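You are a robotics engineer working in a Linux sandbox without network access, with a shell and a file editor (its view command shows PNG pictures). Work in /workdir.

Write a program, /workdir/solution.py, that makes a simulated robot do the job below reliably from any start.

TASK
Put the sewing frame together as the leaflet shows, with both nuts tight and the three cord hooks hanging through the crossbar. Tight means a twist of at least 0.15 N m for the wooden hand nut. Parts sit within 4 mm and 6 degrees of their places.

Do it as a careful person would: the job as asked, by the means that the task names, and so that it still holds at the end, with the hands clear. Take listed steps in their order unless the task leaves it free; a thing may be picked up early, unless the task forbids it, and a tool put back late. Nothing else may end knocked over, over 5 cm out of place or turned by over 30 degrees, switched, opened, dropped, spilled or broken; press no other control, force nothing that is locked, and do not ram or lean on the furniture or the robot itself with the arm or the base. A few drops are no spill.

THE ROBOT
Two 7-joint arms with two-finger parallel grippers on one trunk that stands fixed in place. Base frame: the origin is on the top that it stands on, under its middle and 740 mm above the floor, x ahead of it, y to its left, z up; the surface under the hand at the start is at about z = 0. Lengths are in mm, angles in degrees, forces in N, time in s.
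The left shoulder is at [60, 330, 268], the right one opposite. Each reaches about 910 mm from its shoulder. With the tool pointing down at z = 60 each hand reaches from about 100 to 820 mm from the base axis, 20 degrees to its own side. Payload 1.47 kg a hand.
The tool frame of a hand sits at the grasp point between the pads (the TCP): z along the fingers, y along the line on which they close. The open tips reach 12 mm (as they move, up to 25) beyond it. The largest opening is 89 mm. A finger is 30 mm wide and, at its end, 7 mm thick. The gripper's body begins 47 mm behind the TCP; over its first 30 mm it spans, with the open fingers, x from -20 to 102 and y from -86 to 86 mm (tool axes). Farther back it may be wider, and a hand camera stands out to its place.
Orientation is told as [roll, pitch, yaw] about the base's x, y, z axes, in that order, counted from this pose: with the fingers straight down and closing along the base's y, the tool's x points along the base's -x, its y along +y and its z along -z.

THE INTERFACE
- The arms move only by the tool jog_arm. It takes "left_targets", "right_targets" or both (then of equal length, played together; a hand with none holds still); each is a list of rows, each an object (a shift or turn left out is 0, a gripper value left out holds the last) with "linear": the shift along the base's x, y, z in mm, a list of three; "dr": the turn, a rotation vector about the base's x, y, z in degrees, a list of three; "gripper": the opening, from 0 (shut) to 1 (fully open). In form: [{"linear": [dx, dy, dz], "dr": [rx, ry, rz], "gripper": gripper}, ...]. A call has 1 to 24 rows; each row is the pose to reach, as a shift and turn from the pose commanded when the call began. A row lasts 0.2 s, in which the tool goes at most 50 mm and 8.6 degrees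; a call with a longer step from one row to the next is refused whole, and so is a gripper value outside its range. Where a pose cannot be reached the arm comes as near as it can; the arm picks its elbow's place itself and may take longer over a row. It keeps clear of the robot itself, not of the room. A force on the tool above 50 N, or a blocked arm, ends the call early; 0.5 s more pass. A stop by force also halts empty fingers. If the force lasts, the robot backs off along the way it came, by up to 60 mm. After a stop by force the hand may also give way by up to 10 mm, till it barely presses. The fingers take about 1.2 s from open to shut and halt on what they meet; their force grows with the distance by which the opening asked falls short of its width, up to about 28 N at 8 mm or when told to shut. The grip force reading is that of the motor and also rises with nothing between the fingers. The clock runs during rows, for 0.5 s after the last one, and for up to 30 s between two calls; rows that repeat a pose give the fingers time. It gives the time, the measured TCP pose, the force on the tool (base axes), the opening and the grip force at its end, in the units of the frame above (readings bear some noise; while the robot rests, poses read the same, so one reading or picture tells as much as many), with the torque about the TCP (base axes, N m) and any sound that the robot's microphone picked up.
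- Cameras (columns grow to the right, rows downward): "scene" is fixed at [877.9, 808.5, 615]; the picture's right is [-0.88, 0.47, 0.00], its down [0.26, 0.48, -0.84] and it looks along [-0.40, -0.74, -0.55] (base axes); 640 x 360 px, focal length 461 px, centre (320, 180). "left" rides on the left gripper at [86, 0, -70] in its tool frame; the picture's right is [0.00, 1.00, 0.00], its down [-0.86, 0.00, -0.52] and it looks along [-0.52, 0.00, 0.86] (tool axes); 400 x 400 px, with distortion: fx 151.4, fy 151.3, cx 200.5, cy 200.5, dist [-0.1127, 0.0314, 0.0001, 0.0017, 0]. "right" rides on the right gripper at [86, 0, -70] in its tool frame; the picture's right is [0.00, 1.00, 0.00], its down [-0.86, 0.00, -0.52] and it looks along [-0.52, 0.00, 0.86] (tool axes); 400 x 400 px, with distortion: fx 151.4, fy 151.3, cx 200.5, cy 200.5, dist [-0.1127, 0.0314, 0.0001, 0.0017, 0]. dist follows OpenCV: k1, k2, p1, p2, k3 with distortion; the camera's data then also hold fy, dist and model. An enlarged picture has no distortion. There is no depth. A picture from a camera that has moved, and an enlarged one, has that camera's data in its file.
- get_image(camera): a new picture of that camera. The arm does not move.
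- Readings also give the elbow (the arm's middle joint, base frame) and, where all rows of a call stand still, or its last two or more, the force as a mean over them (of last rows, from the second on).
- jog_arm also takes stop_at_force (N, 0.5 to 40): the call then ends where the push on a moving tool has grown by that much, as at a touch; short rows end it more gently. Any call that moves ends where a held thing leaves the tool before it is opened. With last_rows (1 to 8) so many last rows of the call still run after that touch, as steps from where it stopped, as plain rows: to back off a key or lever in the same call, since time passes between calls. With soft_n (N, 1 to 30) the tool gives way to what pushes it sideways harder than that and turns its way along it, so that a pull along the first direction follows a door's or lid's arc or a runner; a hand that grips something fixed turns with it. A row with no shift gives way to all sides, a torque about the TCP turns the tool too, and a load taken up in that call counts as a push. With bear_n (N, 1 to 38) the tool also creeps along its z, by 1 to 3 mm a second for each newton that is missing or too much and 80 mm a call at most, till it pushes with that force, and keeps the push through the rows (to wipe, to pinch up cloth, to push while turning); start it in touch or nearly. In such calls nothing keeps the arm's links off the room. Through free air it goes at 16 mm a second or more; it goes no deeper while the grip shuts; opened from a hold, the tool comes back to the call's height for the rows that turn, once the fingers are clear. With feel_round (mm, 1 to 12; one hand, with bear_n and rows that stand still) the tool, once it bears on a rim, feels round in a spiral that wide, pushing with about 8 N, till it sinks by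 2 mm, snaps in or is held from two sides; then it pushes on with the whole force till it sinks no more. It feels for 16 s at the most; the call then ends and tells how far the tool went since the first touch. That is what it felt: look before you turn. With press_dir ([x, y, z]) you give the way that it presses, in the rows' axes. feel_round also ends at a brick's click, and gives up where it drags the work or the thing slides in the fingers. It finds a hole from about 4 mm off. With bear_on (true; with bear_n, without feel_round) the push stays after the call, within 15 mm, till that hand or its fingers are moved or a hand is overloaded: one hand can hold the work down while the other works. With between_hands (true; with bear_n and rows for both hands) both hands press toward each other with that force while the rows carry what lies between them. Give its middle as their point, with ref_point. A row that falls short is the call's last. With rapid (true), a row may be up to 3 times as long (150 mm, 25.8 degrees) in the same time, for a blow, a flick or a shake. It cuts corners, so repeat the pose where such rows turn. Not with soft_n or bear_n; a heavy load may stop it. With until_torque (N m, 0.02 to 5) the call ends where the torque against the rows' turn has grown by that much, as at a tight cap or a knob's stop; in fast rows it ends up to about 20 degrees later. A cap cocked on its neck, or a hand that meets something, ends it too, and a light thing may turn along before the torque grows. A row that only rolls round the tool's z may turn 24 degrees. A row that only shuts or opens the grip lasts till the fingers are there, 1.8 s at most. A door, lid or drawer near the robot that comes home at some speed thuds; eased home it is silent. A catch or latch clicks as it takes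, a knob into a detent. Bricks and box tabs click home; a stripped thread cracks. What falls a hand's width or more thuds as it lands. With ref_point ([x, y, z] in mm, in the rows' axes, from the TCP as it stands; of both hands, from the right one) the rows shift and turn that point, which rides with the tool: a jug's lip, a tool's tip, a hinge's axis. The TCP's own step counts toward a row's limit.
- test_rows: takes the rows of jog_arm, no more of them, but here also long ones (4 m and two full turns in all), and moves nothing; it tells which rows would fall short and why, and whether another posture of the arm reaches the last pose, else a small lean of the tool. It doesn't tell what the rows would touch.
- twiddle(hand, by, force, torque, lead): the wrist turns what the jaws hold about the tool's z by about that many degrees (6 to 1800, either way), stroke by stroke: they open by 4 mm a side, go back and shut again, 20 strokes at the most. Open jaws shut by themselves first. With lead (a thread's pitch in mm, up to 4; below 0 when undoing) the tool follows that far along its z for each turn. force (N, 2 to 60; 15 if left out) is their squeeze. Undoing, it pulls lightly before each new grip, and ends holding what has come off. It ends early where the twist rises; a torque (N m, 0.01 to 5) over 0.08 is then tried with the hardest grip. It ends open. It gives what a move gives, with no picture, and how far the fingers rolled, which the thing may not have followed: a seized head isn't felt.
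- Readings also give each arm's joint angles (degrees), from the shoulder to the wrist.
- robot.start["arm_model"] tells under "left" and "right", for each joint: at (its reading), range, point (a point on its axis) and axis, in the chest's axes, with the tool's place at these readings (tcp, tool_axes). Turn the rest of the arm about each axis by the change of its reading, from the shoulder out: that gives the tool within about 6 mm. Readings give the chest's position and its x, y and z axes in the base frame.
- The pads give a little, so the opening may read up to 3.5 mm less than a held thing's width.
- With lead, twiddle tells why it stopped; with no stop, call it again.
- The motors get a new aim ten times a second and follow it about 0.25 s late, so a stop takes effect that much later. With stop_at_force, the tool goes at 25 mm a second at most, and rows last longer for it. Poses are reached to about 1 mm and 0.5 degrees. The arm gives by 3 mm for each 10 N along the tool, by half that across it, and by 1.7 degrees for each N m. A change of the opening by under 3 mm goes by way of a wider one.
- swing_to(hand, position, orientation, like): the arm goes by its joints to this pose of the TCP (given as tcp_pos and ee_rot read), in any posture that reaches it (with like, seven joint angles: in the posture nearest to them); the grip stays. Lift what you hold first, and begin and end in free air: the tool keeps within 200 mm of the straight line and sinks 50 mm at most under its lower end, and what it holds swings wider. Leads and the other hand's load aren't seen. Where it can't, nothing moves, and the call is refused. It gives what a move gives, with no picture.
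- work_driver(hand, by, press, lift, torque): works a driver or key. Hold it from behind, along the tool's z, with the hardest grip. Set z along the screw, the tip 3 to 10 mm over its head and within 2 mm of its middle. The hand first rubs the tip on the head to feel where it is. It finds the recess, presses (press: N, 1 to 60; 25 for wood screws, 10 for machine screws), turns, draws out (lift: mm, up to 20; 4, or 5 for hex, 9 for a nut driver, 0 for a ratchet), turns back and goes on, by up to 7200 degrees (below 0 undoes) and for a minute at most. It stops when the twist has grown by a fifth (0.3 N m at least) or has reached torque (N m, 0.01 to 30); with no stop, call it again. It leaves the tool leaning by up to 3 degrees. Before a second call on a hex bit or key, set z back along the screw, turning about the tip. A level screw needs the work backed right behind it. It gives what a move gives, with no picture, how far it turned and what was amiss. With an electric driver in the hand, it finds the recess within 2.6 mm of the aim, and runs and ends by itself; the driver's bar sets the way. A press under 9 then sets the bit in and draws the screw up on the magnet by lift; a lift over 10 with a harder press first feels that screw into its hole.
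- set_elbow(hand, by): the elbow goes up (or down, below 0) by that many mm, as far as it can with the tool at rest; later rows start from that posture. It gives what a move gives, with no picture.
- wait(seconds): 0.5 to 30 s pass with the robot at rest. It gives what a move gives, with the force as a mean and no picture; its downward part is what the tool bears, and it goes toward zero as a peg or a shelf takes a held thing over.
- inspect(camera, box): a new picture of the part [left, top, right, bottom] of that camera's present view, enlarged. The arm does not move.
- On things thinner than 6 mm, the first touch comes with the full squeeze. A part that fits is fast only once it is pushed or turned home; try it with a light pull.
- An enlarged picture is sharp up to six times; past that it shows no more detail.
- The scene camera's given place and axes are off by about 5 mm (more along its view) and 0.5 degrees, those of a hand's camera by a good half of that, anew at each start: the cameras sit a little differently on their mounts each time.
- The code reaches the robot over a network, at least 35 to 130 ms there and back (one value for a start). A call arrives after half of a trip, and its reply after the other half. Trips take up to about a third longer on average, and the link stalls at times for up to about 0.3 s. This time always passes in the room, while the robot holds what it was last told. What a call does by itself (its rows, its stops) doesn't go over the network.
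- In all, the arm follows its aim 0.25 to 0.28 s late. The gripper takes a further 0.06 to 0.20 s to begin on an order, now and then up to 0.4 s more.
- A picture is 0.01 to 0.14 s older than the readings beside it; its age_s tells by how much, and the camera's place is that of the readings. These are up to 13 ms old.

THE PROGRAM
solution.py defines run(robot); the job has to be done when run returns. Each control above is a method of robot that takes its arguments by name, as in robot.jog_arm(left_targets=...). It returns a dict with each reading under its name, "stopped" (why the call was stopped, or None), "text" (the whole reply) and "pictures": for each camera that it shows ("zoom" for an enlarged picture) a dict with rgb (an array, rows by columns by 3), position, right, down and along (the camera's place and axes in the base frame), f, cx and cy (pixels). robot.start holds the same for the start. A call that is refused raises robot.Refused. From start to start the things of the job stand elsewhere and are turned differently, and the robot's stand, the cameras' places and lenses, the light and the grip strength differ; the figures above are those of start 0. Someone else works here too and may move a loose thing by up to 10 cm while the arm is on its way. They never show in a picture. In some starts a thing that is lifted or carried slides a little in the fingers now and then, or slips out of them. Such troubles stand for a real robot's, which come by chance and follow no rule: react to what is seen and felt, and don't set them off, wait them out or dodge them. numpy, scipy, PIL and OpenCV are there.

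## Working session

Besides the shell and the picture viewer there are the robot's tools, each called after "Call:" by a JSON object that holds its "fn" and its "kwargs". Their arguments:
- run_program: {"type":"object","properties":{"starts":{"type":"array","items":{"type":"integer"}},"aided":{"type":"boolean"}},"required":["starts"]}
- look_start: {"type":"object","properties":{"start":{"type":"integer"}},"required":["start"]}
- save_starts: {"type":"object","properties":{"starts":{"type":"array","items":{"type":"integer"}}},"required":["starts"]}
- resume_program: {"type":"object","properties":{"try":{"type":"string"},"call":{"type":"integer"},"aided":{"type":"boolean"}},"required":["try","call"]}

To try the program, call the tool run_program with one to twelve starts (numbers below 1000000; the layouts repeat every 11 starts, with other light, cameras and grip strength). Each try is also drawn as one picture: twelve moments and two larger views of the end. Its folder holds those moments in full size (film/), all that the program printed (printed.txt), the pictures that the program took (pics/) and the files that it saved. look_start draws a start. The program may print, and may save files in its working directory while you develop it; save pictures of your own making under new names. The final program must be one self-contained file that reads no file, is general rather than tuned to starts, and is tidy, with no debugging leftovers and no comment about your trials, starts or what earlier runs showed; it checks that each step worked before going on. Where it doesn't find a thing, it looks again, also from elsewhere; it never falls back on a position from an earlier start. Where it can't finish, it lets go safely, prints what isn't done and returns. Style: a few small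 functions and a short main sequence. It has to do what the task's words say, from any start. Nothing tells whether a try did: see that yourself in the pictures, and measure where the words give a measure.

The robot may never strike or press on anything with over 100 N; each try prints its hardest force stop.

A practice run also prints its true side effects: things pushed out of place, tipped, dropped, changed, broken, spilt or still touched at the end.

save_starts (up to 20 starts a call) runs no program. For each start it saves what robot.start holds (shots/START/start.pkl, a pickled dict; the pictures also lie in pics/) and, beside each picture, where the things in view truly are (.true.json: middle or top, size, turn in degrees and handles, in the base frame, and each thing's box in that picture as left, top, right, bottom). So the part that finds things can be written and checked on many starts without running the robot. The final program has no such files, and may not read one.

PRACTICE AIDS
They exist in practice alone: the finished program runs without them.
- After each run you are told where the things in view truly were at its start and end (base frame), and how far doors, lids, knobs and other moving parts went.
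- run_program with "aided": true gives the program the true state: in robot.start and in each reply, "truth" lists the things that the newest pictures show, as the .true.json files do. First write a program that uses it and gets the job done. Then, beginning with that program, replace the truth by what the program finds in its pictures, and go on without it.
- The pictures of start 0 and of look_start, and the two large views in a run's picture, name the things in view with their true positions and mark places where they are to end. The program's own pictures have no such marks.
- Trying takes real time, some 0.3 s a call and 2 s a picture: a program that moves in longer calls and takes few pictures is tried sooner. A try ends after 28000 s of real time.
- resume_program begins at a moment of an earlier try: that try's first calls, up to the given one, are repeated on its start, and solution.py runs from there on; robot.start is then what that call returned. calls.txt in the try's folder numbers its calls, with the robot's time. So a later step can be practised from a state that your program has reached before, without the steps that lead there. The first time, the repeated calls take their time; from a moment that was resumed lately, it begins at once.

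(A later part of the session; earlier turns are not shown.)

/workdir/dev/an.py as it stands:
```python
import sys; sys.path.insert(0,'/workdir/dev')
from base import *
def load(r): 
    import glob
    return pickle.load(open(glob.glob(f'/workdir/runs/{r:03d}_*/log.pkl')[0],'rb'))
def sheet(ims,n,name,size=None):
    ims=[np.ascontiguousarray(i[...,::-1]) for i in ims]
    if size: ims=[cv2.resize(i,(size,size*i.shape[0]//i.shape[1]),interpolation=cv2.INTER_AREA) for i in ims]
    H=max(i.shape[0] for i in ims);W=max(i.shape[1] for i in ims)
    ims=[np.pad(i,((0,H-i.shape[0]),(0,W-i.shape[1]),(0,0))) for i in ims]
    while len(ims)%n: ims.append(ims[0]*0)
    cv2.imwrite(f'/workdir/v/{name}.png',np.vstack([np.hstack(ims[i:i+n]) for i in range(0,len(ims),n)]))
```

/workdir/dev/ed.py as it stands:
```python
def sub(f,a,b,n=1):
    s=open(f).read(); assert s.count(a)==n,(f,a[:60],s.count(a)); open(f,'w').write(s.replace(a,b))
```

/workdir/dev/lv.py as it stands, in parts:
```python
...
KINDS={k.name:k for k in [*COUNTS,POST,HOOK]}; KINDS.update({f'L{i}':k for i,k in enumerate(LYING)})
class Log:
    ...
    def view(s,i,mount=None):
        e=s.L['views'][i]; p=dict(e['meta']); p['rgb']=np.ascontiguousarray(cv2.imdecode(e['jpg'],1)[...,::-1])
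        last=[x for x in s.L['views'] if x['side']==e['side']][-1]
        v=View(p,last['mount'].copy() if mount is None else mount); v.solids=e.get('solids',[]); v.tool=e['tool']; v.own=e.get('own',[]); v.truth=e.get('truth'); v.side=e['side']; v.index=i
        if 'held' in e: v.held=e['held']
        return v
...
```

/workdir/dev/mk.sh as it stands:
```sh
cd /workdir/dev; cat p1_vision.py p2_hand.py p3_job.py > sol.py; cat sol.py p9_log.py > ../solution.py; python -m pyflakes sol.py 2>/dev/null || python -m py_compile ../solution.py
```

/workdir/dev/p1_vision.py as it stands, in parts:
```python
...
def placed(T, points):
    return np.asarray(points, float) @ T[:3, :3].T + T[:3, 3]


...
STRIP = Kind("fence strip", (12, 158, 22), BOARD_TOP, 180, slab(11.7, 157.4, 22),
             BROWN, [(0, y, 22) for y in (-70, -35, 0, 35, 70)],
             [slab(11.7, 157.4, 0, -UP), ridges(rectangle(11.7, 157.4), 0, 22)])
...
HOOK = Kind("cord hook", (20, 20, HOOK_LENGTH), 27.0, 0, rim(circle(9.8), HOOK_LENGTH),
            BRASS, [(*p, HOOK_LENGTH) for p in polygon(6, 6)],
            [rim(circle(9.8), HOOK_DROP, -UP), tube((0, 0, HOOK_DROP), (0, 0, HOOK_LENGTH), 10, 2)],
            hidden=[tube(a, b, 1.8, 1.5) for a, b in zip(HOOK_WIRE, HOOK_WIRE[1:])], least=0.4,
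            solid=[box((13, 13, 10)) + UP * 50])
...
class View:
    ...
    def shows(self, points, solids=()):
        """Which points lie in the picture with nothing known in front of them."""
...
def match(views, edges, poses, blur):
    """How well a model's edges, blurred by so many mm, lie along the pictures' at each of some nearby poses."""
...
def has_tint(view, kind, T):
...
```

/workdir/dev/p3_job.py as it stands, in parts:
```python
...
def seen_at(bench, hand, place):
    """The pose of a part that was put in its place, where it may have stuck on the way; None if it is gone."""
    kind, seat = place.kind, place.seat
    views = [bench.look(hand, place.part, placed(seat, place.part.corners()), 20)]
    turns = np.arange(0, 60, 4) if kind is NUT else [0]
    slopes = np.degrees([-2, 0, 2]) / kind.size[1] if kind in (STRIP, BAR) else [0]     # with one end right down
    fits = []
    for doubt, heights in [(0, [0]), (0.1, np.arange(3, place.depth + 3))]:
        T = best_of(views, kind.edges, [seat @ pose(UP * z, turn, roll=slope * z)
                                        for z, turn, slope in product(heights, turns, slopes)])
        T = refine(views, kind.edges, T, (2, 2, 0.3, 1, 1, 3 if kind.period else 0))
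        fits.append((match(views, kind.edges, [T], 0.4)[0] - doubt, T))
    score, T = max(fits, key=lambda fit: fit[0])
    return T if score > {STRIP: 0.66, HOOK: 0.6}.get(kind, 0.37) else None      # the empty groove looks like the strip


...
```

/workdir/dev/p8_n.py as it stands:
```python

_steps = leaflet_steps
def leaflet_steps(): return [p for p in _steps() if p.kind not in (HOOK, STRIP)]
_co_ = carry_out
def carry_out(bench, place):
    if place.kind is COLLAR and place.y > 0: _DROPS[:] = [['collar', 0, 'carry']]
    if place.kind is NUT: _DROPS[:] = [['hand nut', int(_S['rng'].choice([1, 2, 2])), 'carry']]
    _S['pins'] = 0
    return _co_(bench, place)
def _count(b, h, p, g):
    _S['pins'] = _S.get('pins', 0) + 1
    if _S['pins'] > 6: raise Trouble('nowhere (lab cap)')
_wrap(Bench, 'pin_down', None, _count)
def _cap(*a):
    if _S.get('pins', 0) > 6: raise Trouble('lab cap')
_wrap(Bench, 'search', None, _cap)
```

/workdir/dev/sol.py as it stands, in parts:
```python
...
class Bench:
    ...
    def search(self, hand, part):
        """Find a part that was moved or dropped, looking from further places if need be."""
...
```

```bash
cd /workdir/dev && cat base.py | head -50; head -30 t46.py; cat lv.py; ls /workdir; ls /workdir/tries 2>/dev/null | tail -20
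```

```text
import numpy as np, cv2, pickle, time
from scipy.spatial.transform import Rotation as Rot
np.set_printoptions(precision=2,suppress=True,linewidth=200)
R0=np.diag([-1.,1,-1])
def ori(yaw=0,pitch=0,roll=0): return Rot.from_euler('xyz',[roll,pitch,yaw],degrees=True).as_matrix()@R0
class Bot:
    def __init__(s,robot):
        s.r=robot; s.st=dict(robot.start); s.log=[]; s.w={'left':1,'right':1}
    def call(s,name,**k):
        r=getattr(s.r,name)(**k)
        s.st.update({a:b for a,b in r.items() if a!='pictures'}); s.last=r
        return r
    def p(s,h): return np.array(s.st[h+'_tcp_pos'])
    def R(s,h):
        a=s.st[h+'_ee_rot']; return ori(a[2],a[1],a[0])
    def f(s,h): return np.array(s.st[h+'_contact_force'])
    def show(s,h,tag=''):
        t=s.st
        print(f"{tag:10s} t={t['time']} {h} p={t[h+'_tcp_pos']} r={t[h+'_ee_rot']} F={t[h+'_contact_force']} T={t[h+'_torque']} w={t[h+'_width']} g={t[h+'_gripper_force']} stop={t['stopped']}", {k:v for k,v in s.last.items() if 'sound' in k})
    def rel(s,h,d,dr=(0,0,0),step=30,hold=0,g=None,**k):
        d=np.array(d,float); dr=np.array(dr,float)
        n=max(1,int(np.ceil(np.linalg.norm(d)/step)),int(np.ceil(np.linalg.norm(dr)/8)))
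        m=int(np.ceil(n/(24-hold))); n=int(np.ceil(n/m))
        for j in range(m):
            rows=[{'linear':(d/m*i/n).tolist(),'dr':(dr/m*i/n).tolist()} for i in range(1,n+1)]
            if j==m-1: rows+=[dict(rows[-1]) for _ in range(hold)]
            if g is not None:
                for r in rows: r['gripper']=g
            r=s.call('jog_arm',**{h+'_targets':rows},**k)
            if r['stopped']: break
        return r
    def go(s,h,p,R=None,fix=0,**k):
        R=s.R(h) if R is None else R
        for i in range(1+fix):
            dr=Rot.from_matrix(R@s.R(h).T).as_rotvec(degrees=True)
            r=s.rel(h,np.array(p)-s.p(h),dr,**k)
        return r
    def grip(s,h,g): return s.call('jog_arm',**{h+'_targets':[{'gripper':g}]})
    def keep(s,tag,h,pic):
        s.log.append(dict(tag=tag,hand=h,pic=pic,st=dict(s.st)))
        return pic
    def img(s,c,tag=''):
        return s.keep(tag,c,s.call('get_image',camera=c)['pictures'][c])
    def zoom(s,c,P,half,tag=''):
        if c=='scene':
            q=s.r.start['pictures']['scene']; C=q['position']; M=np.array([q['right'],q['down'],q['along']])
            v=M@(np.array(P)-C); u=v[:2]/v[2]*q['f']+[q['cx'],q['cy']]; hh=half/v[2]*q['f']; W,H=640,360; hx=hh*16/9
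        else:
            q=s.r.start['pictures'][c]
            R=s.R(c); C=s.p(c)+R@[86,0,-70]; M=np.array([[0,1,0],[-.8555,0,-.5178],[-.5178,0,.8555]])@R.T
from lv import *
import time,glob
class R:
    start=pickle.load(open(sorted(glob.glob('/workdir/shots/*/start.pkl'))[0],'rb'))
def scene(y0,n):
    b=Bench(R); places=leaflet_steps()
    b.parts=[Part(BED,pose((398,y0,12))),Part(RACK,pose((353,y0+245,12))),Part(STAND,pose((388,y0-245,12)))]
    for p in places[:n]: b.parts.append(Part(p.kind,planned(b,p),True))
    if n<6: b.parts.append(Part(BAR,pose((538,y0,20))))
    if n<7: b.parts+=[Part(NUT,pose((453,y0+y,12))) for y in (205,285)]
    b.parts+=[Part(HOOK,pose((353,y0+y,27))) for y in (245,290)]
    return b
def plan(b,part):
    hand=b.hands[0]; b.parts.append(part); t=time.time(); out=[]
    if ranked_grips(b,hand,part): b.parts.pop(); return 'grip'
    hand.set_fingers=lambda o:None; hand.rise=lambda h:None; hand.press=lambda *a:True
    hand.follow=lambda P,*a,**k:None
    b.travel=lambda h,T: out.append(G(T))
    p0=part.pose
    try:
        for k in range(3):
            make_grippable(b,hand,part); part.lost=False; out.append(str(part.pose[:2,3].round()))
            if ranked_grips(b,hand,part): out.append('OK'); break
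    except Trouble as e: out.append('NOROOM')
    b.parts.pop(); return ' '.join(out)+f' {time.time()-t:.1f}s'
if __name__=='__main__':
    b=scene(127,3)
    for xy in [(482,47),(482,15),(482,127),(505,15),(433,-30),(400,15),(482,239)]: print('collar',xy,plan(b,Part(COLLAR,pose((*xy,12 if xy[0]>464 or xy[1]<-10 else 48)))))
    b=scene(27,8)
    for x,y,z,yaw in [(474,27,12,0),(474,-85,12,0),(474,139,12,180),(495,139,12,90),(495,139,12,-90),(433,170,12,90),(400,27,48,0),(415,27,48,0),(452,27,48,0),(400,139,48,0),(380,230,12,0),(353,180,12,90),(433,-116,12,90)]:
import sys,pickle,glob
sys.path.insert(0,'/workdir/dev')
from sol import *
from an import sheet
np.set_printoptions(precision=2,suppress=True,linewidth=200)
KINDS={k.name:k for k in [*COUNTS,POST,HOOK]}; KINDS.update({f'L{i}':k for i,k in enumerate(LYING)})
class Log:
    def __init__(s,run,start):
        s.dir=f'/workdir/runs/{run:03d}_start{start}'; s.L=pickle.load(open(s.dir+'/log.pkl','rb')); s.fits=s.L['fits']; s.calls=s.L['calls']
    def view(s,i,mount=None):
        e=s.L['views'][i]; p=dict(e['meta']); p['rgb']=np.ascontiguousarray(cv2.imdecode(e['jpg'],1)[...,::-1])
        last=[x for x in s.L['views'] if x['side']==e['side']][-1]
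        v=View(p,last['mount'].copy() if mount is None else mount); v.solids=e.get('solids',[]); v.tool=e['tool']; v.own=e.get('own',[]); v.truth=e.get('truth'); v.side=e['side']; v.index=i
        if 'held' in e: v.held=e['held']
        return v
    def show(s,idx,name='a',n=5,size=400,overlay=True):
        ims=[]
        for i in idx:
            v=s.view(i); im=v.picture['rgb'].copy(); tag=''
            for t,k,T,vs in s.fits:
                if i in vs and overlay:
                    tag=t+' '+k; v.own=KINDS[k].solid if k in('upright','cord hook') else []; im=draw(v,POST_TIP if k=='tip' else np.vstack([KINDS[k].edges,*(KINDS[k].hidden if t=='grasp' else [])]),T,im)
            cv2.putText(im,f'{i} {tag}',(3,14),0,.5,(255,0,0),1,cv2.LINE_AA); ims.append(im)
        sheet(ims,n,name,size)
def draw(v,edges,T,im=None):
    im=v.picture['rgb'].copy() if im is None else im
    pts,f,a,seen=trace(v,edges,T,.4)
    for u,s in zip(v.project(placed(T,pts)),seen): cv2.circle(im,(int(u[0]*16),int(u[1]*16)),18,(0,0,255) if s else (255,0,255),-1,cv2.LINE_AA,4)
    return im
def D(T):
    e=Rotation.from_matrix(T[:3,:3]).as_euler('xyz',degrees=True); return f"{T[:3,3].round(1)} rpy{e.round(1)}"
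def G(T): return D(T@np.diag([-1.,1,-1,1]))
if __name__=='__main__':
    a=sys.argv; Log(int(a[1]),int(a[2])).show([int(x) for x in a[3:]],n=min(5,len(a)-3))
__pycache__
dev
pics
runs
shots
solution.py
start0
v
```

```bash
cd /workdir/dev && cat > t53.py <<'E'
from lv import *
import re
from collections import defaultdict
res=defaultdict(list)
for d in sorted(glob.glob('/workdir/runs/04[014]_start*')+glob.glob('/workdir/runs/037_start*')):
    m=re.search(r'(\d+)_start(\d+)$',d)
    if not m: continue
    try: L=Log(int(m[1]),int(m[2]))
    except Exception as e: continue
    for t,k,T,vs in L.fits:
        if t=='seat' and k in('hand nut','collar','cord hook') and vs:
            v=L.view(vs[-1]); kind=KINDS[k]
            s=match([v],kind.edges,[T],0.4)[0]
            ok=has_tint(v,kind,T)
            res[k].append((ok,s))
            if not ok: print(d[-13:],k,vs,round(s,2),T[:3,3],v.shows(placed(T,kind.probes)).sum())
for k,r in res.items(): print(k,len(r),sum(o for o,s in r),min(s for o,s in r))
E
time python t53.py
```

```text
collar 61 61 0.6267363207023925
hand nut 52 52 0.6981916530497899
cord hook 63 63 0.6843378898075433
real	0m4.379s
user	0m3.907s
sys	0m0.613s
```

```bash
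cd /workdir/dev && sed -i "s/ and k in('hand nut','collar','cord hook')//" t53.py && sed -i "s#04\[014\]_start\*')+#04[014]_start*')+glob.glob('/workdir/runs/030_start*')+glob.glob('/workdir/runs/02[89]_start*')+#" t53.py && time python t53.py
```

```text
fence strip 60 60 0.8198745684641909
upright 137 137 -0.03315907817721615
collar 131 131 0.6267363207023925
crossbar 64 64 0.5934389295007383
hand nut 120 120 0.6688720883639423
cord hook 162 162 0.6106263961772663
real	0m13.784s
user	0m11.124s
sys	0m2.461s
```

```bash
cd /workdir/dev && cat > e46.py <<'E'
from ed import sub
sub('p3_job.py','''    return T if score > {STRIP: 0.66, HOOK: 0.6}.get(kind, 0.37) else None      # the empty groove looks like the strip
''','''    least = {STRIP: 0.66, HOOK: 0.6}.get(kind, 0.37)        # the empty groove looks like the strip
    return T if score > least and has_tint(views[0], kind, T) else None
''')
E
python e46.py; mkdir -p old45; cp p1_vision.py p2_hand.py p3_job.py old45/; sh mk.sh; cat p8_n.py >> ../solution.py; python -m py_compile ../solution.py
```

```text
(no output)
```

Call:
{"fn": "run_program", "kwargs": {"starts": [0,1,2,3,4,5,7,8], "aided": true}}

```text
start 0: the program ran to its end; ended at 855 s after 364 calls; force stops 0; side effects: none; picture: runs/045_start0/film.png
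truly, at the start (base frame, mm): upright middle [388.0, -158.0, 121.0], turned 90.0 degrees; upright middle [388.0, -78.0, 121.0], turned 90.0 degrees; collar middle [513.0, -158.0, 18.0], turned 90.0 degrees; collar middle [513.0, -78.0, 18.0], turned 90.0 degrees; crossbar middle [538.0, 127.0, 27.0], turned 90.0 degrees; cord hook middle [353.0, 327.0, 57.0], turned 90.0 degrees; cord hook middle [353.0, 372.0, 57.0], turned 90.0 degrees; cord hook middle [353.0, 417.0, 57.0], turned 90.0 degrees; fence strip middle [538.0, 372.0, 23.0], turned 90.0 degrees; wooden hand nut middle [453.0, 332.0, 20.0], turned 90.0 degrees; wooden hand nut middle [453.0, 412.0, 20.0], turned 90.0 degrees; frame bed middle [398.0, 127.0, 30.0], turned 90.0 degrees; green work board middle [448.0, 127.0, 38.0], turned 90.0 degrees; leaflet middle [180.0, 4.0, 133.0], turned 90.0 degrees
truly, at the end (base frame, mm): upright middle [432.0, 15.0, 125.0], turned 89.0 degrees; upright middle [433.0, 239.0, 125.0], turned 88.0 degrees; collar middle [432.0, 16.0, 188.0], turned 88.0 degrees; collar middle [433.0, 239.0, 189.0], turned 44.0 degrees; crossbar middle [433.0, 127.0, 201.0], turned 90.0 degrees; cord hook middle [353.0, 327.0, 57.0], turned 90.0 degrees; cord hook middle [353.0, 372.0, 57.0], turned 90.0 degrees; cord hook middle [353.0, 417.0, 57.0], turned 90.0 degrees; fence strip middle [542.0, 373.0, 23.0], turned 94.0 degrees; wooden hand nut middle [432.0, 15.0, 216.0], turned 77.0 degrees; wooden hand nut middle [433.0, 239.0, 216.0], turned -165.0 degrees; frame bed middle [398.0, 128.0, 30.0], turned 90.0 degrees; green work board middle [448.0, 127.0, 38.0], turned 90.0 degrees
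Trying again: the collar slipped out of the fingers.
Trying again: the hand nut slipped out of the fingers.
Trying again: the hand nut slipped out of the fingers.
end 855.2

start 1: the program ran to its end; ended at 919 s after 393 calls; force stops 0; side effects: none; picture: runs/045_start1/film.png
truly, at the start (base frame, mm): upright middle [388.0, -358.0, 121.0], turned 90.0 degrees; upright middle [388.0, -278.0, 121.0], turned 90.0 degrees; collar middle [513.0, -358.0, 18.0], turned 90.0 degrees; collar middle [513.0, -278.0, 18.0], turned 90.0 degrees; crossbar middle [538.0, -73.0, 27.0], turned 90.0 degrees; cord hook middle [353.0, 127.0, 57.0], turned 90.0 degrees; cord hook middle [353.0, 172.0, 57.0], turned 90.0 degrees; cord hook middle [353.0, 217.0, 57.0], turned 90.0 degrees; fence strip middle [538.0, 172.0, 23.0], turned 90.0 degrees; wooden hand nut middle [453.0, 132.0, 20.0], turned 90.0 degrees; wooden hand nut middle [453.0, 212.0, 20.0], turned 90.0 degrees; frame bed middle [398.0, -73.0, 30.0], turned 90.0 degrees; green work board middle [448.0, -73.0, 38.0], turned 90.0 degrees; leaflet middle [171.0, 26.0, 133.0], turned 90.0 degrees
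truly, at the end (base frame, mm): upright middle [433.0, -185.0, 125.0], turned 90.0 degrees; upright middle [433.0, 39.0, 125.0], turned 88.0 degrees; collar middle [433.0, -186.0, 188.0], turned 89.0 degrees; collar middle [433.0, 39.0, 188.0], turned 77.0 degrees; crossbar middle [433.0, -73.0, 201.0], turned 90.0 degrees; cord hook middle [353.0, 127.0, 57.0], turned 90.0 degrees; cord hook middle [353.0, 172.0, 57.0], turned 90.0 degrees; cord hook middle [353.0, 217.0, 57.0], turned 90.0 degrees; fence strip middle [538.0, 172.0, 23.0], turned 90.0 degrees; wooden hand nut middle [433.0, -185.0, 216.0], turned -163.0 degrees; wooden hand nut middle [433.0, 39.0, 216.0], turned 77.0 degrees; blue paste cloth middle [267.0, 570.0, 27.0]; rag tray middle [163.0, 582.0, 7.0], turned 90.0 degrees
Trying again: the collar slipped out of the fingers.
Trying again: the hand nut slipped out of the fingers.
Trying again: the hand nut slipped out of the fingers.
Trying again: the hand nut does not sit in its place.
end 919.4

start 2: the program ran to its end; ended at 806 s after 346 calls; force stops 0; side effects: sewing nut1 on the floor; picture: runs/045_start2/film.png
truly, at the start (base frame, mm): upright middle [388.0, -258.0, 121.0], turned 90.0 degrees; upright middle [388.0, -178.0, 121.0], turned 90.0 degrees; collar middle [513.0, -258.0, 18.0], turned 90.0 degrees; collar middle [513.0, -178.0, 18.0], turned 90.0 degrees; crossbar middle [538.0, 27.0, 27.0], turned 90.0 degrees; cord hook middle [353.0, 227.0, 57.0], turned 90.0 degrees; cord hook middle [353.0, 272.0, 57.0], turned 90.0 degrees; cord hook middle [353.0, 317.0, 57.0], turned 90.0 degrees; fence strip middle [538.0, 272.0, 23.0], turned 90.0 degrees; wooden hand nut middle [453.0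, 232.0, 20.0], turned 90.0 degrees; wooden hand nut middle [453.0, 312.0, 20.0], turned 90.0 degrees; frame bed middle [398.0, 27.0, 30.0], turned 90.0 degrees; leaflet middle [171.0, 10.0, 133.0], turned 87.0 degrees; green work board middle [448.0, 27.0, 38.0], turned 90.0 degrees
truly, at the end (base frame, mm): upright middle [433.0, -85.0, 125.0], turned 89.0 degrees; upright middle [433.0, 139.0, 125.0], turned 90.0 degrees; collar middle [433.0, -84.0, 188.0], turned 88.0 degrees; collar middle [434.0, 139.0, 189.0], turned 91.0 degrees; crossbar middle [433.0, 26.0, 201.0], turned 90.0 degrees; cord hook middle [353.0, 227.0, 57.0], turned 90.0 degrees; cord hook middle [353.0, 272.0, 57.0], turned 90.0 degrees; cord hook middle [353.0, 317.0, 57.0], turned 90.0 degrees; fence strip middle [538.0, 272.0, 23.0], turned 90.0 degrees; wooden hand nut middle [433.0, -85.0, 216.0], turned 77.0 degrees; wooden hand nut middle [835.0, 677.0, -732.0], turned -111.0 degrees; blue paste cloth middle [267.0, 670.0, 27.0]
Trying again: the collar slipped out of the fingers.
Trying again: the hand nut slipped out of the fingers.
Trying again: the hand nut slipped out of the fingers.
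Trying again: the hand nut does not sit in its place.
Trying again: the hand nut is nowhere to be seen.
Trying again: the hand nut is nowhere to be seen.
Trying again: the hand nut is nowhere to be seen.
Trying again: the hand nut is nowhere to be seen.
Trying again: the hand nut is nowhere to be seen.
Giving up: the hand nut could not be put in its place. Not done: hand nut
end 806.1

start 3: the program ran to its end; ended at 964 s after 397 calls; force stops 0; side effects: none; picture: runs/045_start3/film.png
truly, at the start (base frame, mm): upright middle [388.0, -258.0, 121.0], turned 90.0 degrees; upright middle [388.0, -178.0, 121.0], turned 90.0 degrees; collar middle [513.0, -258.0, 18.0], turned 90.0 degrees; collar middle [513.0, -178.0, 18.0], turned 90.0 degrees; crossbar middle [538.0, 27.0, 27.0], turned 90.0 degrees; cord hook middle [353.0, 227.0, 57.0], turned 90.0 degrees; cord hook middle [353.0, 272.0, 57.0], turned 90.0 degrees; cord hook middle [353.0, 317.0, 57.0], turned 90.0 degrees; fence strip middle [538.0, 272.0, 23.0], turned 90.0 degrees; wooden hand nut middle [453.0, 232.0, 20.0], turned 90.0 degrees; wooden hand nut middle [453.0, 312.0, 20.0], turned 90.0 degrees; frame bed middle [398.0, 27.0, 30.0], turned 90.0 degrees; leaflet middle [175.0, 22.0, 133.0], turned 90.0 degrees; green work board middle [448.0, 27.0, 38.0], turned 90.0 degrees
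truly, at the end (base frame, mm): upright middle [433.0, -85.0, 125.0], turned 89.0 degrees; upright middle [433.0, 139.0, 125.0], turned 88.0 degrees; collar middle [434.0, -85.0, 188.0], turned 74.0 degrees; collar middle [433.0, 138.0, 189.0], turned 93.0 degrees; crossbar middle [433.0, 27.0, 201.0], turned 90.0 degrees; cord hook middle [353.0, 227.0, 57.0], turned 90.0 degrees; cord hook middle [353.0, 272.0, 57.0], turned 90.0 degrees; cord hook middle [353.0, 317.0, 57.0], turned 90.0 degrees; fence strip middle [539.0, 272.0, 23.0], turned 90.0 degrees; wooden hand nut middle [433.0, -85.0, 216.0], turned -166.0 degrees; wooden hand nut middle [433.0, 139.0, 216.0], turned -43.0 degrees; blue paste cloth middle [268.0, 670.0, 27.0]
Trying again: the collar slipped out of the fingers.
Trying again: the hand nut slipped out of the fingers.
Trying again: the hand nut slipped out of the fingers.
end 963.6

start 4: the program ran to its end; ended at 992 s after 393 calls; force stops 0; side effects: none; picture: runs/045_start4/film.png
truly, at the start (base frame, mm): upright middle [388.0, -258.0, 121.0], turned 90.0 degrees; upright middle [388.0, -178.0, 121.0], turned 90.0 degrees; collar middle [513.0, -258.0, 18.0], turned 90.0 degrees; collar middle [513.0, -178.0, 18.0], turned 90.0 degrees; crossbar middle [538.0, 27.0, 27.0], turned 90.0 degrees; cord hook middle [353.0, 227.0, 57.0], turned 90.0 degrees; cord hook middle [353.0, 272.0, 57.0], turned 90.0 degrees; cord hook middle [353.0, 317.0, 57.0], turned 90.0 degrees; fence strip middle [538.0, 272.0, 23.0], turned 90.0 degrees; wooden hand nut middle [453.0, 232.0, 20.0], turned 90.0 degrees; wooden hand nut middle [453.0, 312.0, 20.0], turned 90.0 degrees; frame bed middle [398.0, 27.0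, 30.0], turned 90.0 degrees; leaflet middle [173.0, 7.0, 133.0], turned 91.0 degrees; green work board middle [448.0, 27.0, 38.0], turned 90.0 degrees
truly, at the end (base frame, mm): upright middle [433.0, -85.0, 125.0], turned 89.0 degrees; upright middle [433.0, 139.0, 125.0], turned 88.0 degrees; collar middle [434.0, -85.0, 188.0], turned 88.0 degrees; collar middle [433.0, 138.0, 188.0], turned 90.0 degrees; crossbar middle [433.0, 26.0, 201.0], turned 90.0 degrees; cord hook middle [353.0, 227.0, 57.0], turned 90.0 degrees; cord hook middle [353.0, 272.0, 57.0], turned 90.0 degrees; cord hook middle [353.0, 317.0, 57.0], turned 90.0 degrees; fence strip middle [538.0, 272.0, 23.0], turned 90.0 degrees; wooden hand nut middle [433.0, -85.0, 216.0], turned 137.0 degrees; wooden hand nut middle [433.0, 139.0, 216.0], turned 76.0 degrees; blue paste cloth middle [267.0, 670.0, 27.0]
Trying again: the collar slipped out of the fingers.
Trying again: the hand nut slipped out of the fingers.
Trying again: the hand nut slipped out of the fingers.
Trying again: the hand nut does not sit in its place.
end 991.6

start 5: the program ran to its end; ended at 888 s after 376 calls; force stops 0; side effects: none; picture: runs/045_start5/film.png
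truly, at the start (base frame, mm): upright middle [388.0, -358.0, 121.0], turned 90.0 degrees; upright middle [388.0, -278.0, 121.0], turned 90.0 degrees; collar middle [513.0, -358.0, 18.0], turned 90.0 degrees; collar middle [513.0, -278.0, 18.0], turned 90.0 degrees; crossbar middle [538.0, -73.0, 27.0], turned 90.0 degrees; cord hook middle [353.0, 127.0, 57.0], turned 90.0 degrees; cord hook middle [353.0, 172.0, 57.0], turned 90.0 degrees; cord hook middle [353.0, 217.0, 57.0], turned 90.0 degrees; fence strip middle [538.0, 172.0, 23.0], turned 90.0 degrees; wooden hand nut middle [453.0, 132.0, 20.0], turned 90.0 degrees; wooden hand nut middle [453.0, 212.0, 20.0], turned 90.0 degrees; leaflet middle [185.0, 45.0, 133.0], turned 90.0 degrees; frame bed middle [398.0, -73.0, 30.0], turned 90.0 degrees; green work board middle [448.0, -73.0, 38.0], turned 90.0 degrees
truly, at the end (base frame, mm): upright middle [433.0, -185.0, 125.0], turned 90.0 degrees; upright middle [433.0, 39.0, 125.0], turned 88.0 degrees; collar middle [434.0, -185.0, 188.0], turned 87.0 degrees; collar middle [432.0, 39.0, 188.0], turned 91.0 degrees; crossbar middle [433.0, -73.0, 201.0], turned 90.0 degrees; cord hook middle [353.0, 127.0, 57.0], turned 90.0 degrees; cord hook middle [353.0, 172.0, 57.0], turned 90.0 degrees; cord hook middle [353.0, 217.0, 57.0], turned 90.0 degrees; fence strip middle [538.0, 172.0, 23.0], turned 90.0 degrees; wooden hand nut middle [433.0, -185.0, 216.0], turned 135.0 degrees; wooden hand nut middle [433.0, 39.0, 216.0], turned 76.0 degrees; blue paste cloth middle [267.0, 570.0, 27.0]; rag tray middle [163.0, 582.0, 7.0], turned 90.0 degrees
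Trying again: the collar slipped out of the fingers.
Trying again: the hand nut slipped out of the fingers.
Trying again: the hand nut does not sit in its place.
Trying again: the hand nut slipped out of the fingers.
end 888.4

start 7: the program ran to its end; ended at 800 s after 326 calls; force stops 0; side effects: none; picture: runs/045_start7/film.png
truly, at the start (base frame, mm): upright middle [388.0, -358.0, 121.0], turned 90.0 degrees; upright middle [388.0, -278.0, 121.0], turned 90.0 degrees; collar middle [513.0, -358.0, 18.0], turned 90.0 degrees; collar middle [513.0, -278.0, 18.0], turned 90.0 degrees; crossbar middle [538.0, -73.0, 27.0], turned 90.0 degrees; cord hook middle [353.0, 127.0, 57.0], turned 90.0 degrees; cord hook middle [353.0, 172.0, 57.0], turned 90.0 degrees; cord hook middle [353.0, 217.0, 57.0], turned 90.0 degrees; fence strip middle [538.0, 172.0, 23.0], turned 90.0 degrees; wooden hand nut middle [453.0, 132.0, 20.0], turned 90.0 degrees; wooden hand nut middle [453.0, 212.0, 20.0], turned 90.0 degrees; leaflet middle [161.0, 40.0, 133.0], turned 89.0 degrees; frame bed middle [398.0, -73.0, 30.0], turned 90.0 degrees; green work board middle [448.0, -73.0, 38.0], turned 90.0 degrees
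truly, at the end (base frame, mm): upright middle [433.0, -185.0, 125.0], turned 90.0 degrees; upright middle [433.0, 39.0, 125.0], turned 88.0 degrees; collar middle [433.0, -185.0, 188.0], turned 88.0 degrees; collar middle [433.0, 40.0, 189.0], turned 138.0 degrees; crossbar middle [433.0, -73.0, 201.0], turned 90.0 degrees; cord hook middle [353.0, 127.0, 57.0], turned 90.0 degrees; cord hook middle [353.0, 172.0, 57.0], turned 90.0 degrees; cord hook middle [353.0, 217.0, 57.0], turned 90.0 degrees; fence strip middle [538.0, 172.0, 23.0], turned 90.0 degrees; wooden hand nut middle [433.0, -185.0, 216.0], turned 75.0 degrees; wooden hand nut middle [433.0, 39.0, 216.0], turned 76.0 degrees; blue paste cloth middle [268.0, 570.0, 27.0]; rag tray middle [163.0, 582.0, 7.0], turned 90.0 degrees
Trying again: the collar slipped out of the fingers.
Trying again: the hand nut slipped out of the fingers.
Trying again: the hand nut slipped out of the fingers.
end 799.8

start 8: the program ran to its end; ended at 814 s after 361 calls; force stops 0; side effects: sewing nut1 on the floor; picture: runs/045_start8/film.png
truly, at the start (base frame, mm): upright middle [388.0, -358.0, 121.0], turned 90.0 degrees; upright middle [388.0, -278.0, 121.0], turned 90.0 degrees; collar middle [513.0, -358.0, 18.0], turned 90.0 degrees; collar middle [513.0, -278.0, 18.0], turned 90.0 degrees; crossbar middle [538.0, -73.0, 27.0], turned 90.0 degrees; cord hook middle [353.0, 127.0, 57.0], turned 90.0 degrees; cord hook middle [353.0, 172.0, 57.0], turned 90.0 degrees; cord hook middle [353.0, 217.0, 57.0], turned 90.0 degrees; fence strip middle [538.0, 172.0, 23.0], turned 90.0 degrees; wooden hand nut middle [453.0, 132.0, 20.0], turned 90.0 degrees; wooden hand nut middle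 [453.0, 212.0, 20.0], turned 90.0 degrees; frame bed middle [398.0, -73.0, 30.0], turned 90.0 degrees; green work board middle [448.0, -73.0, 38.0], turned 90.0 degrees; leaflet middle [159.0, -23.0, 133.0], turned 90.0 degrees
truly, at the end (base frame, mm): upright middle [433.0, -185.0, 125.0], turned 89.0 degrees; upright middle [433.0, 39.0, 125.0], turned 90.0 degrees; collar middle [433.0, -185.0, 188.0], turned 89.0 degrees; collar middle [434.0, 39.0, 189.0], turned 75.0 degrees; crossbar middle [433.0, -74.0, 201.0], turned 90.0 degrees; cord hook middle [353.0, 127.0, 57.0], turned 90.0 degrees; cord hook middle [353.0, 172.0, 57.0], turned 90.0 degrees; cord hook middle [353.0, 217.0, 57.0], turned 90.0 degrees; fence strip middle [538.0, 172.0, 23.0], turned 90.0 degrees; wooden hand nut middle [433.0, -185.0, 216.0], turned 137.0 degrees; wooden hand nut middle [1501.0, 1165.0, -732.0], turned -92.0 degrees; blue paste cloth middle [267.0, 570.0, 27.0]; rag tray middle [163.0, 582.0, 7.0], turned 90.0 degrees; frame bed middle [398.0, -73.0, 30.0], turned 90.0 degrees
Trying again: the collar slipped out of the fingers.
Trying again: the hand nut slipped out of the fingers.
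Trying again: the hand nut slipped out of the fingers.
Trying again: the hand nut does not sit in its place.
Trying again: the hand nut is nowhere to be seen.
Trying again: the hand nut is nowhere to be seen.
Trying again: the hand nut is nowhere to be seen.
Trying again: the hand nut is nowhere to be seen.
Trying again: the hand nut is nowhere to be seen.
Giving up: the hand nut could not be put in its place. Not done: hand nut
end 814.0
```

```bash
cd /workdir/dev; for s in 2 8 1; do echo "=== $s"; grep -n -A14 "TROUBLE the hand nut slipped" /workdir/runs/045_start$s/trace.txt | cut -c1-200 | tail -32; done
```

```text
=== 2
79: 382.5 c201 v68 TROUBLE the hand nut slipped out of the fingers
80- 383.5 c202 v68 ==== hand nut -112.0
81- 383.5 c202 v68 SEARCH hand nut [511.3 -62.2 276.7] rpy[ 0.1 -0.1  0.1]
82- 407.1 c212 v72 PIN True hand nut  [513.  -11.8  12. ] rpy[ 0.  0. -0.] ->  [513.2 -11.7  12. ] rpy[0.  0.  0.7] TRUE-est [0.8 0.7 0. ] yaw 0.0 tilt 0
83- 413.9 c214 v73 sight r hand nut 15 [513.5 -11.6  12. ] 0.5
84- 420.4 c218 v74 sight r hand nut 10 [513.2 -11.7  12. ] 0.6
85- 430.8 c225 v75 sight r frame bed 8 [397.3  26.   12. ] 0.1
86- 430.8 c226 v76 grasp hand nut 0.74 moved [ 0.1  0.3  0.   0.   0.  -0. ] w 33.9 yaw 0.1 TRUE-est [0.6 0.8 0.3] yaw 0.0 tilt 0
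87- 430.8 c227 v77 tip -112.0 lean [ 0.1  0.2 -0. ]
88- 441.3 c233 v77    . jog r [5] [432.7, -84.6, 246.0] F [-0.2, 0.4, 0.4]  
89- 441.3 c233 v77 lowered True 0.5 [-0.3  0.3] from [-0.4  0.1]
90- 594.6 c258 v77    . twi r [180, 1.75, 0.05] [434.1, -86.3, 234.9] F [-0.3, 0.3, 0.2] T [0.01, 0.0, 0.0] w 51.2 the twist at the wrist rose to the torque asked for {'fingers rolled': 134.0, 'stroke
91- 605.0 c261 v77    . jog r [0.33] [432.7, -85.0, 236.0] F [-0.2, -0.3, -0.5] stopped in row 24 (right hand): the torque grew by the amount asked; the commanded pose is now the measured one 
92- 608.8 c265 v78 seat hand nut -0.4 [-0.2 -0.2 -0.4 -0.8  0.7 47.6] TRUE-est [ 0.6  0.9 -0.1] yaw -13.0 tilt 0
93- 608.8 c265 v78 ==== hand nut 112.0
--
97: 633.8 c279 v80 TROUBLE the hand nut slipped out of the fingers
98- 634.8 c280 v80 ==== hand nut 112.0
99- 635.8 c282 v81 seat hand nut None [0. 0. 0. 0. 0. 0.] TRUE-est [   0.9 -223.    -0.5] yaw -13.0 tilt 0
100- 638.1 c284 v82 seat hand nut None [0. 0. 0. 0. 0. 0.] TRUE-est [   0.9 -223.    -0.5] yaw -13.0 tilt 0
101- 641.5 c286 v83 seat hand nut None [0. 0. 0. 0. 0. 0.] TRUE-est [   0.9 -223.    -0.5] yaw -13.0 tilt 0
102- 641.5 c286 v83 TROUBLE the hand nut does not sit in its place
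103- 642.6 c287 v83 ==== hand nut 112.0
104- 642.6 c287 v83 SEARCH hand nut [432.1 138.  208.5] rpy[0.  0.  0.1]
105- 668.9 c297 v88 TROUBLE the hand nut is nowhere to be seen
106- 673.0 c298 v88 ==== hand nut 112.0
107- 673.0 c298 v88 SEARCH hand nut [432.1 138.  208.5] rpy[0.  0.  0.1]
108- 701.5 c308 v93 TROUBLE the hand nut is nowhere to be seen
109- 706.0 c309 v93 ==== hand nut 112.0
110- 706.0 c309 v93 SEARCH hand nut [432.1 138.  208.5] rpy[0.  0.  0.1]
111- 734.0 c319 v98 TROUBLE the hand nut is nowhere to be seen
=== 8
81: 375.9 c209 v68 TROUBLE the hand nut slipped out of the fingers
82- 376.9 c210 v68 ==== hand nut -112.0
83- 376.9 c210 v68 SEARCH hand nut [ 462.3 -154.2  276. ] rpy[-0.1  0.1 33. ]
84- 406.8 c223 v73 PIN True hand nut  [ 536.4 -334.    12. ] rpy[ 0.   0.  42.7] ->  [ 536.2 -333.8   12. ] rpy[ 0.  0. 43.] TRUE-est [0.8 0.8 0. ] yaw 43.0 tilt 0
85- 414.5 c225 v74 sight r hand nut 15 [ 536.  -333.8   12. ] 43.2
86- 418.1 c228 v75 sight r hand nut 10 [ 536.4 -333.7   12. ] 42.7
87- 432.2 c238 v76 sight r frame bed 8 [397.9 -73.8  12. ] 0.1
88- 432.2 c239 v77 grasp hand nut 0.78 moved [-1.   0.4  1.   0.  -1.3 -0. ] w 33.7 yaw 60.2 TRUE-est [1.3 0.5 0.6] yaw 61.0 tilt 0
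89- 432.2 c240 v78 tip -112.0 lean [-0.5  0.1 -0. ]
90- 446.2 c249 v78    . jog r [5] [433.1, -184.5, 246.8] F [-0.9, 0.0, 0.4]  
91- 446.2 c249 v78 lowered True -0.7 [-0.1  0.1] from [-0.1 -0.4]
92- 600.7 c274 v78    . twi r [180, 1.75, 0.05] [433.4, -185.5, 235.4] F [0.2, 0.2, -0.3] T [-0.03, 0.02, 0.01] w 51.1 the twist at the wrist rose to the torque asked for {'fingers rolled': 134.0, 'st
93- 610.8 c277 v78    . jog r [0.34] [432.3, -185.0, 236.1] F [-0.5, 0.6, -0.2] stopped in row 20 (right hand): the torque grew by the amount asked; the commanded pose is now the measured one 
94- 614.7 c281 v79 seat hand nut -0.9 [-0.2 -0.2 -0.9 -0.3 -0.2 47.2] TRUE-est [0.7 0.9 0.4] yaw 47.0 tilt 0
95- 614.7 c281 v79 ==== hand nut 112.0
--
99: 638.9 c294 v81 TROUBLE the hand nut slipped out of the fingers
100- 639.8 c295 v81 ==== hand nut 112.0
101- 640.8 c297 v82 seat hand nut None [0. 0. 0. 0. 0. 0.] TRUE-est [   0.2 -223.2   -0.5] yaw 47.0 tilt 0
102- 643.2 c299 v83 seat hand nut None [0. 0. 0. 0. 0. 0.] TRUE-est [   0.2 -223.2   -0.5] yaw 47.0 tilt 0
103- 646.7 c301 v84 seat hand nut None [0. 0. 0. 0. 0. 0.] TRUE-est [   0.2 -223.2   -0.5] yaw 47.0 tilt 0
104- 646.7 c301 v84 TROUBLE the hand nut does not sit in its place
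105- 647.9 c302 v84 ==== hand nut 112.0
106- 647.9 c302 v84 SEARCH hand nut [432.8  38.2 208.5] rpy[0.  0.  0.1]
107- 674.6 c312 v89 TROUBLE the hand nut is nowhere to be seen
108- 678.6 c313 v89 ==== hand nut 112.0
109- 678.6 c313 v89 SEARCH hand nut [432.8  38.2 208.5] rpy[0.  0.  0.1]
110- 707.9 c323 v94 TROUBLE the hand nut is nowhere to be seen
111- 712.5 c324 v94 ==== hand nut 112.0
112- 712.5 c324 v94 SEARCH hand nut [432.8  38.2 208.5] rpy[0.  0.  0.1]
113- 741.1 c334 v99 TROUBLE the hand nut is nowhere to be seen
=== 1
82: 379.9 c215 v68 TROUBLE the hand nut slipped out of the fingers
83- 380.9 c216 v68 ==== hand nut -112.0
84- 380.9 c216 v68 SEARCH hand nut [ 462.  -152.2  276.5] rpy[ 0.1  0.1 33.5]
85- 405.1 c227 v72 PIN True hand nut  [ 591.8 -190.5   12. ] rpy[0.  0.  6.3] ->  [ 591.5 -189.8   12. ] rpy[0.  0.  6.7] TRUE-est [-0.5 -0.2  0. ] yaw 67.0 tilt 0
86- 414.5 c229 v73 sight r hand nut 15 [ 591.4 -189.7   12. ] 7.2
87- 417.7 c232 v74 sight r hand nut 10 [ 591.3 -189.7   12. ] 6.9
88- 424.7 c236 v75 sight r frame bed 8 [398.9 -72.7  12. ] -0.1
89- 424.7 c237 v76 grasp hand nut 0.79 moved [-1.4  0.   1.   0.  -0.4 -0. ] w 33.7 yaw 60.3 TRUE-est [1.2 0.2 1. ] yaw -239.0 tilt 0
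90- 424.7 c238 v77 tip -112.0 lean [-0.1  0.  -0. ]
91- 435.1 c244 v77    . jog r [5] [434.3, -185.2, 246.8] F [0.7, 0.2, 0.9]  
92- 435.1 c244 v77 lowered True -0.6 [-0.3  0. ] from [-0.1 -0.3]
93- 589.0 c269 v77    . twi r [180, 1.75, 0.05] [433.4, -185.2, 235.8] F [0.2, 0.5, -0.1] T [0.0, 0.01, 0.0] w 51.2 the twist at the wrist rose to the torque asked for {'fingers rolled': 132.0, 'strok
94- 600.5 c272 v77    . jog r [0.36] [432.5, -185.3, 236.2] F [-0.2, 0.3, 0.5] stopped in row 21 (right hand): the torque grew by the amount asked; the commanded pose is now the measured one 
95- 604.3 c276 v78 seat hand nut -0.3 [ 0.3  0.1 -0.3  0.1 -0.  46.7] TRUE-est [-0.9 -0.4 -0.2] yaw -253.0 tilt 0
96- 604.3 c276 v78 ==== hand nut 112.0
--
100: 628.9 c290 v80 TROUBLE the hand nut slipped out of the fingers
101- 629.9 c291 v80 ==== hand nut 112.0
102- 630.8 c293 v81 seat hand nut None [0. 0. 0. 0. 0. 0.] TRUE-est [  66.9   -1.2 -196.5] yaw 7.0 tilt 0
103- 633.2 c295 v82 seat hand nut None [0. 0. 0. 0. 0. 0.] TRUE-est [  66.9   -1.2 -196.5] yaw 7.0 tilt 0
104- 636.5 c297 v83 seat hand nut None [0. 0. 0. 0. 0. 0.] TRUE-est [  66.9   -1.2 -196.5] yaw 7.0 tilt 0
105- 636.5 c297 v83 TROUBLE the hand nut does not sit in its place
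106- 637.7 c298 v83 ==== hand nut 112.0
107- 637.7 c298 v83 SEARCH hand nut [434.1  39.2 208.5] rpy[ 0.   0.  -0.1]
108- 653.4 c306 v87 PIN True hand nut  [500.5  37.8  12. ] rpy[0.  0.  7.7] ->  [501.4  37.8  12. ] rpy[0.  0.  7.4] TRUE-est [-0.4  0.2  0. ] yaw 7.0 tilt 0
109- 660.2 c308 v88 sight l hand nut 15 [501.4  37.8  12. ] 7.2
110- 667.7 c312 v89 sight l hand nut 10 [501.2  37.7  12. ] 7.4
111- 669.6 c313 v89    . jog l [6] [504.6, 37.4, 44.5] F [-0.5, 0.9, 0.7]  
112- 669.6 c313 v89 CLOSE False left hand nut w 52.5 F [-0.5, 0.9, 0.7] [-0.3 -1.3  3.4 -0.5 -0.2 -0.5]
113- 672.8 c316 v90 sight l hand nut 15 [501.6  37.8  12. ] 7.4
114- 680.0 c320 v91 sight l hand nut 10 [501.5  37.7  12. ] 7.5
```

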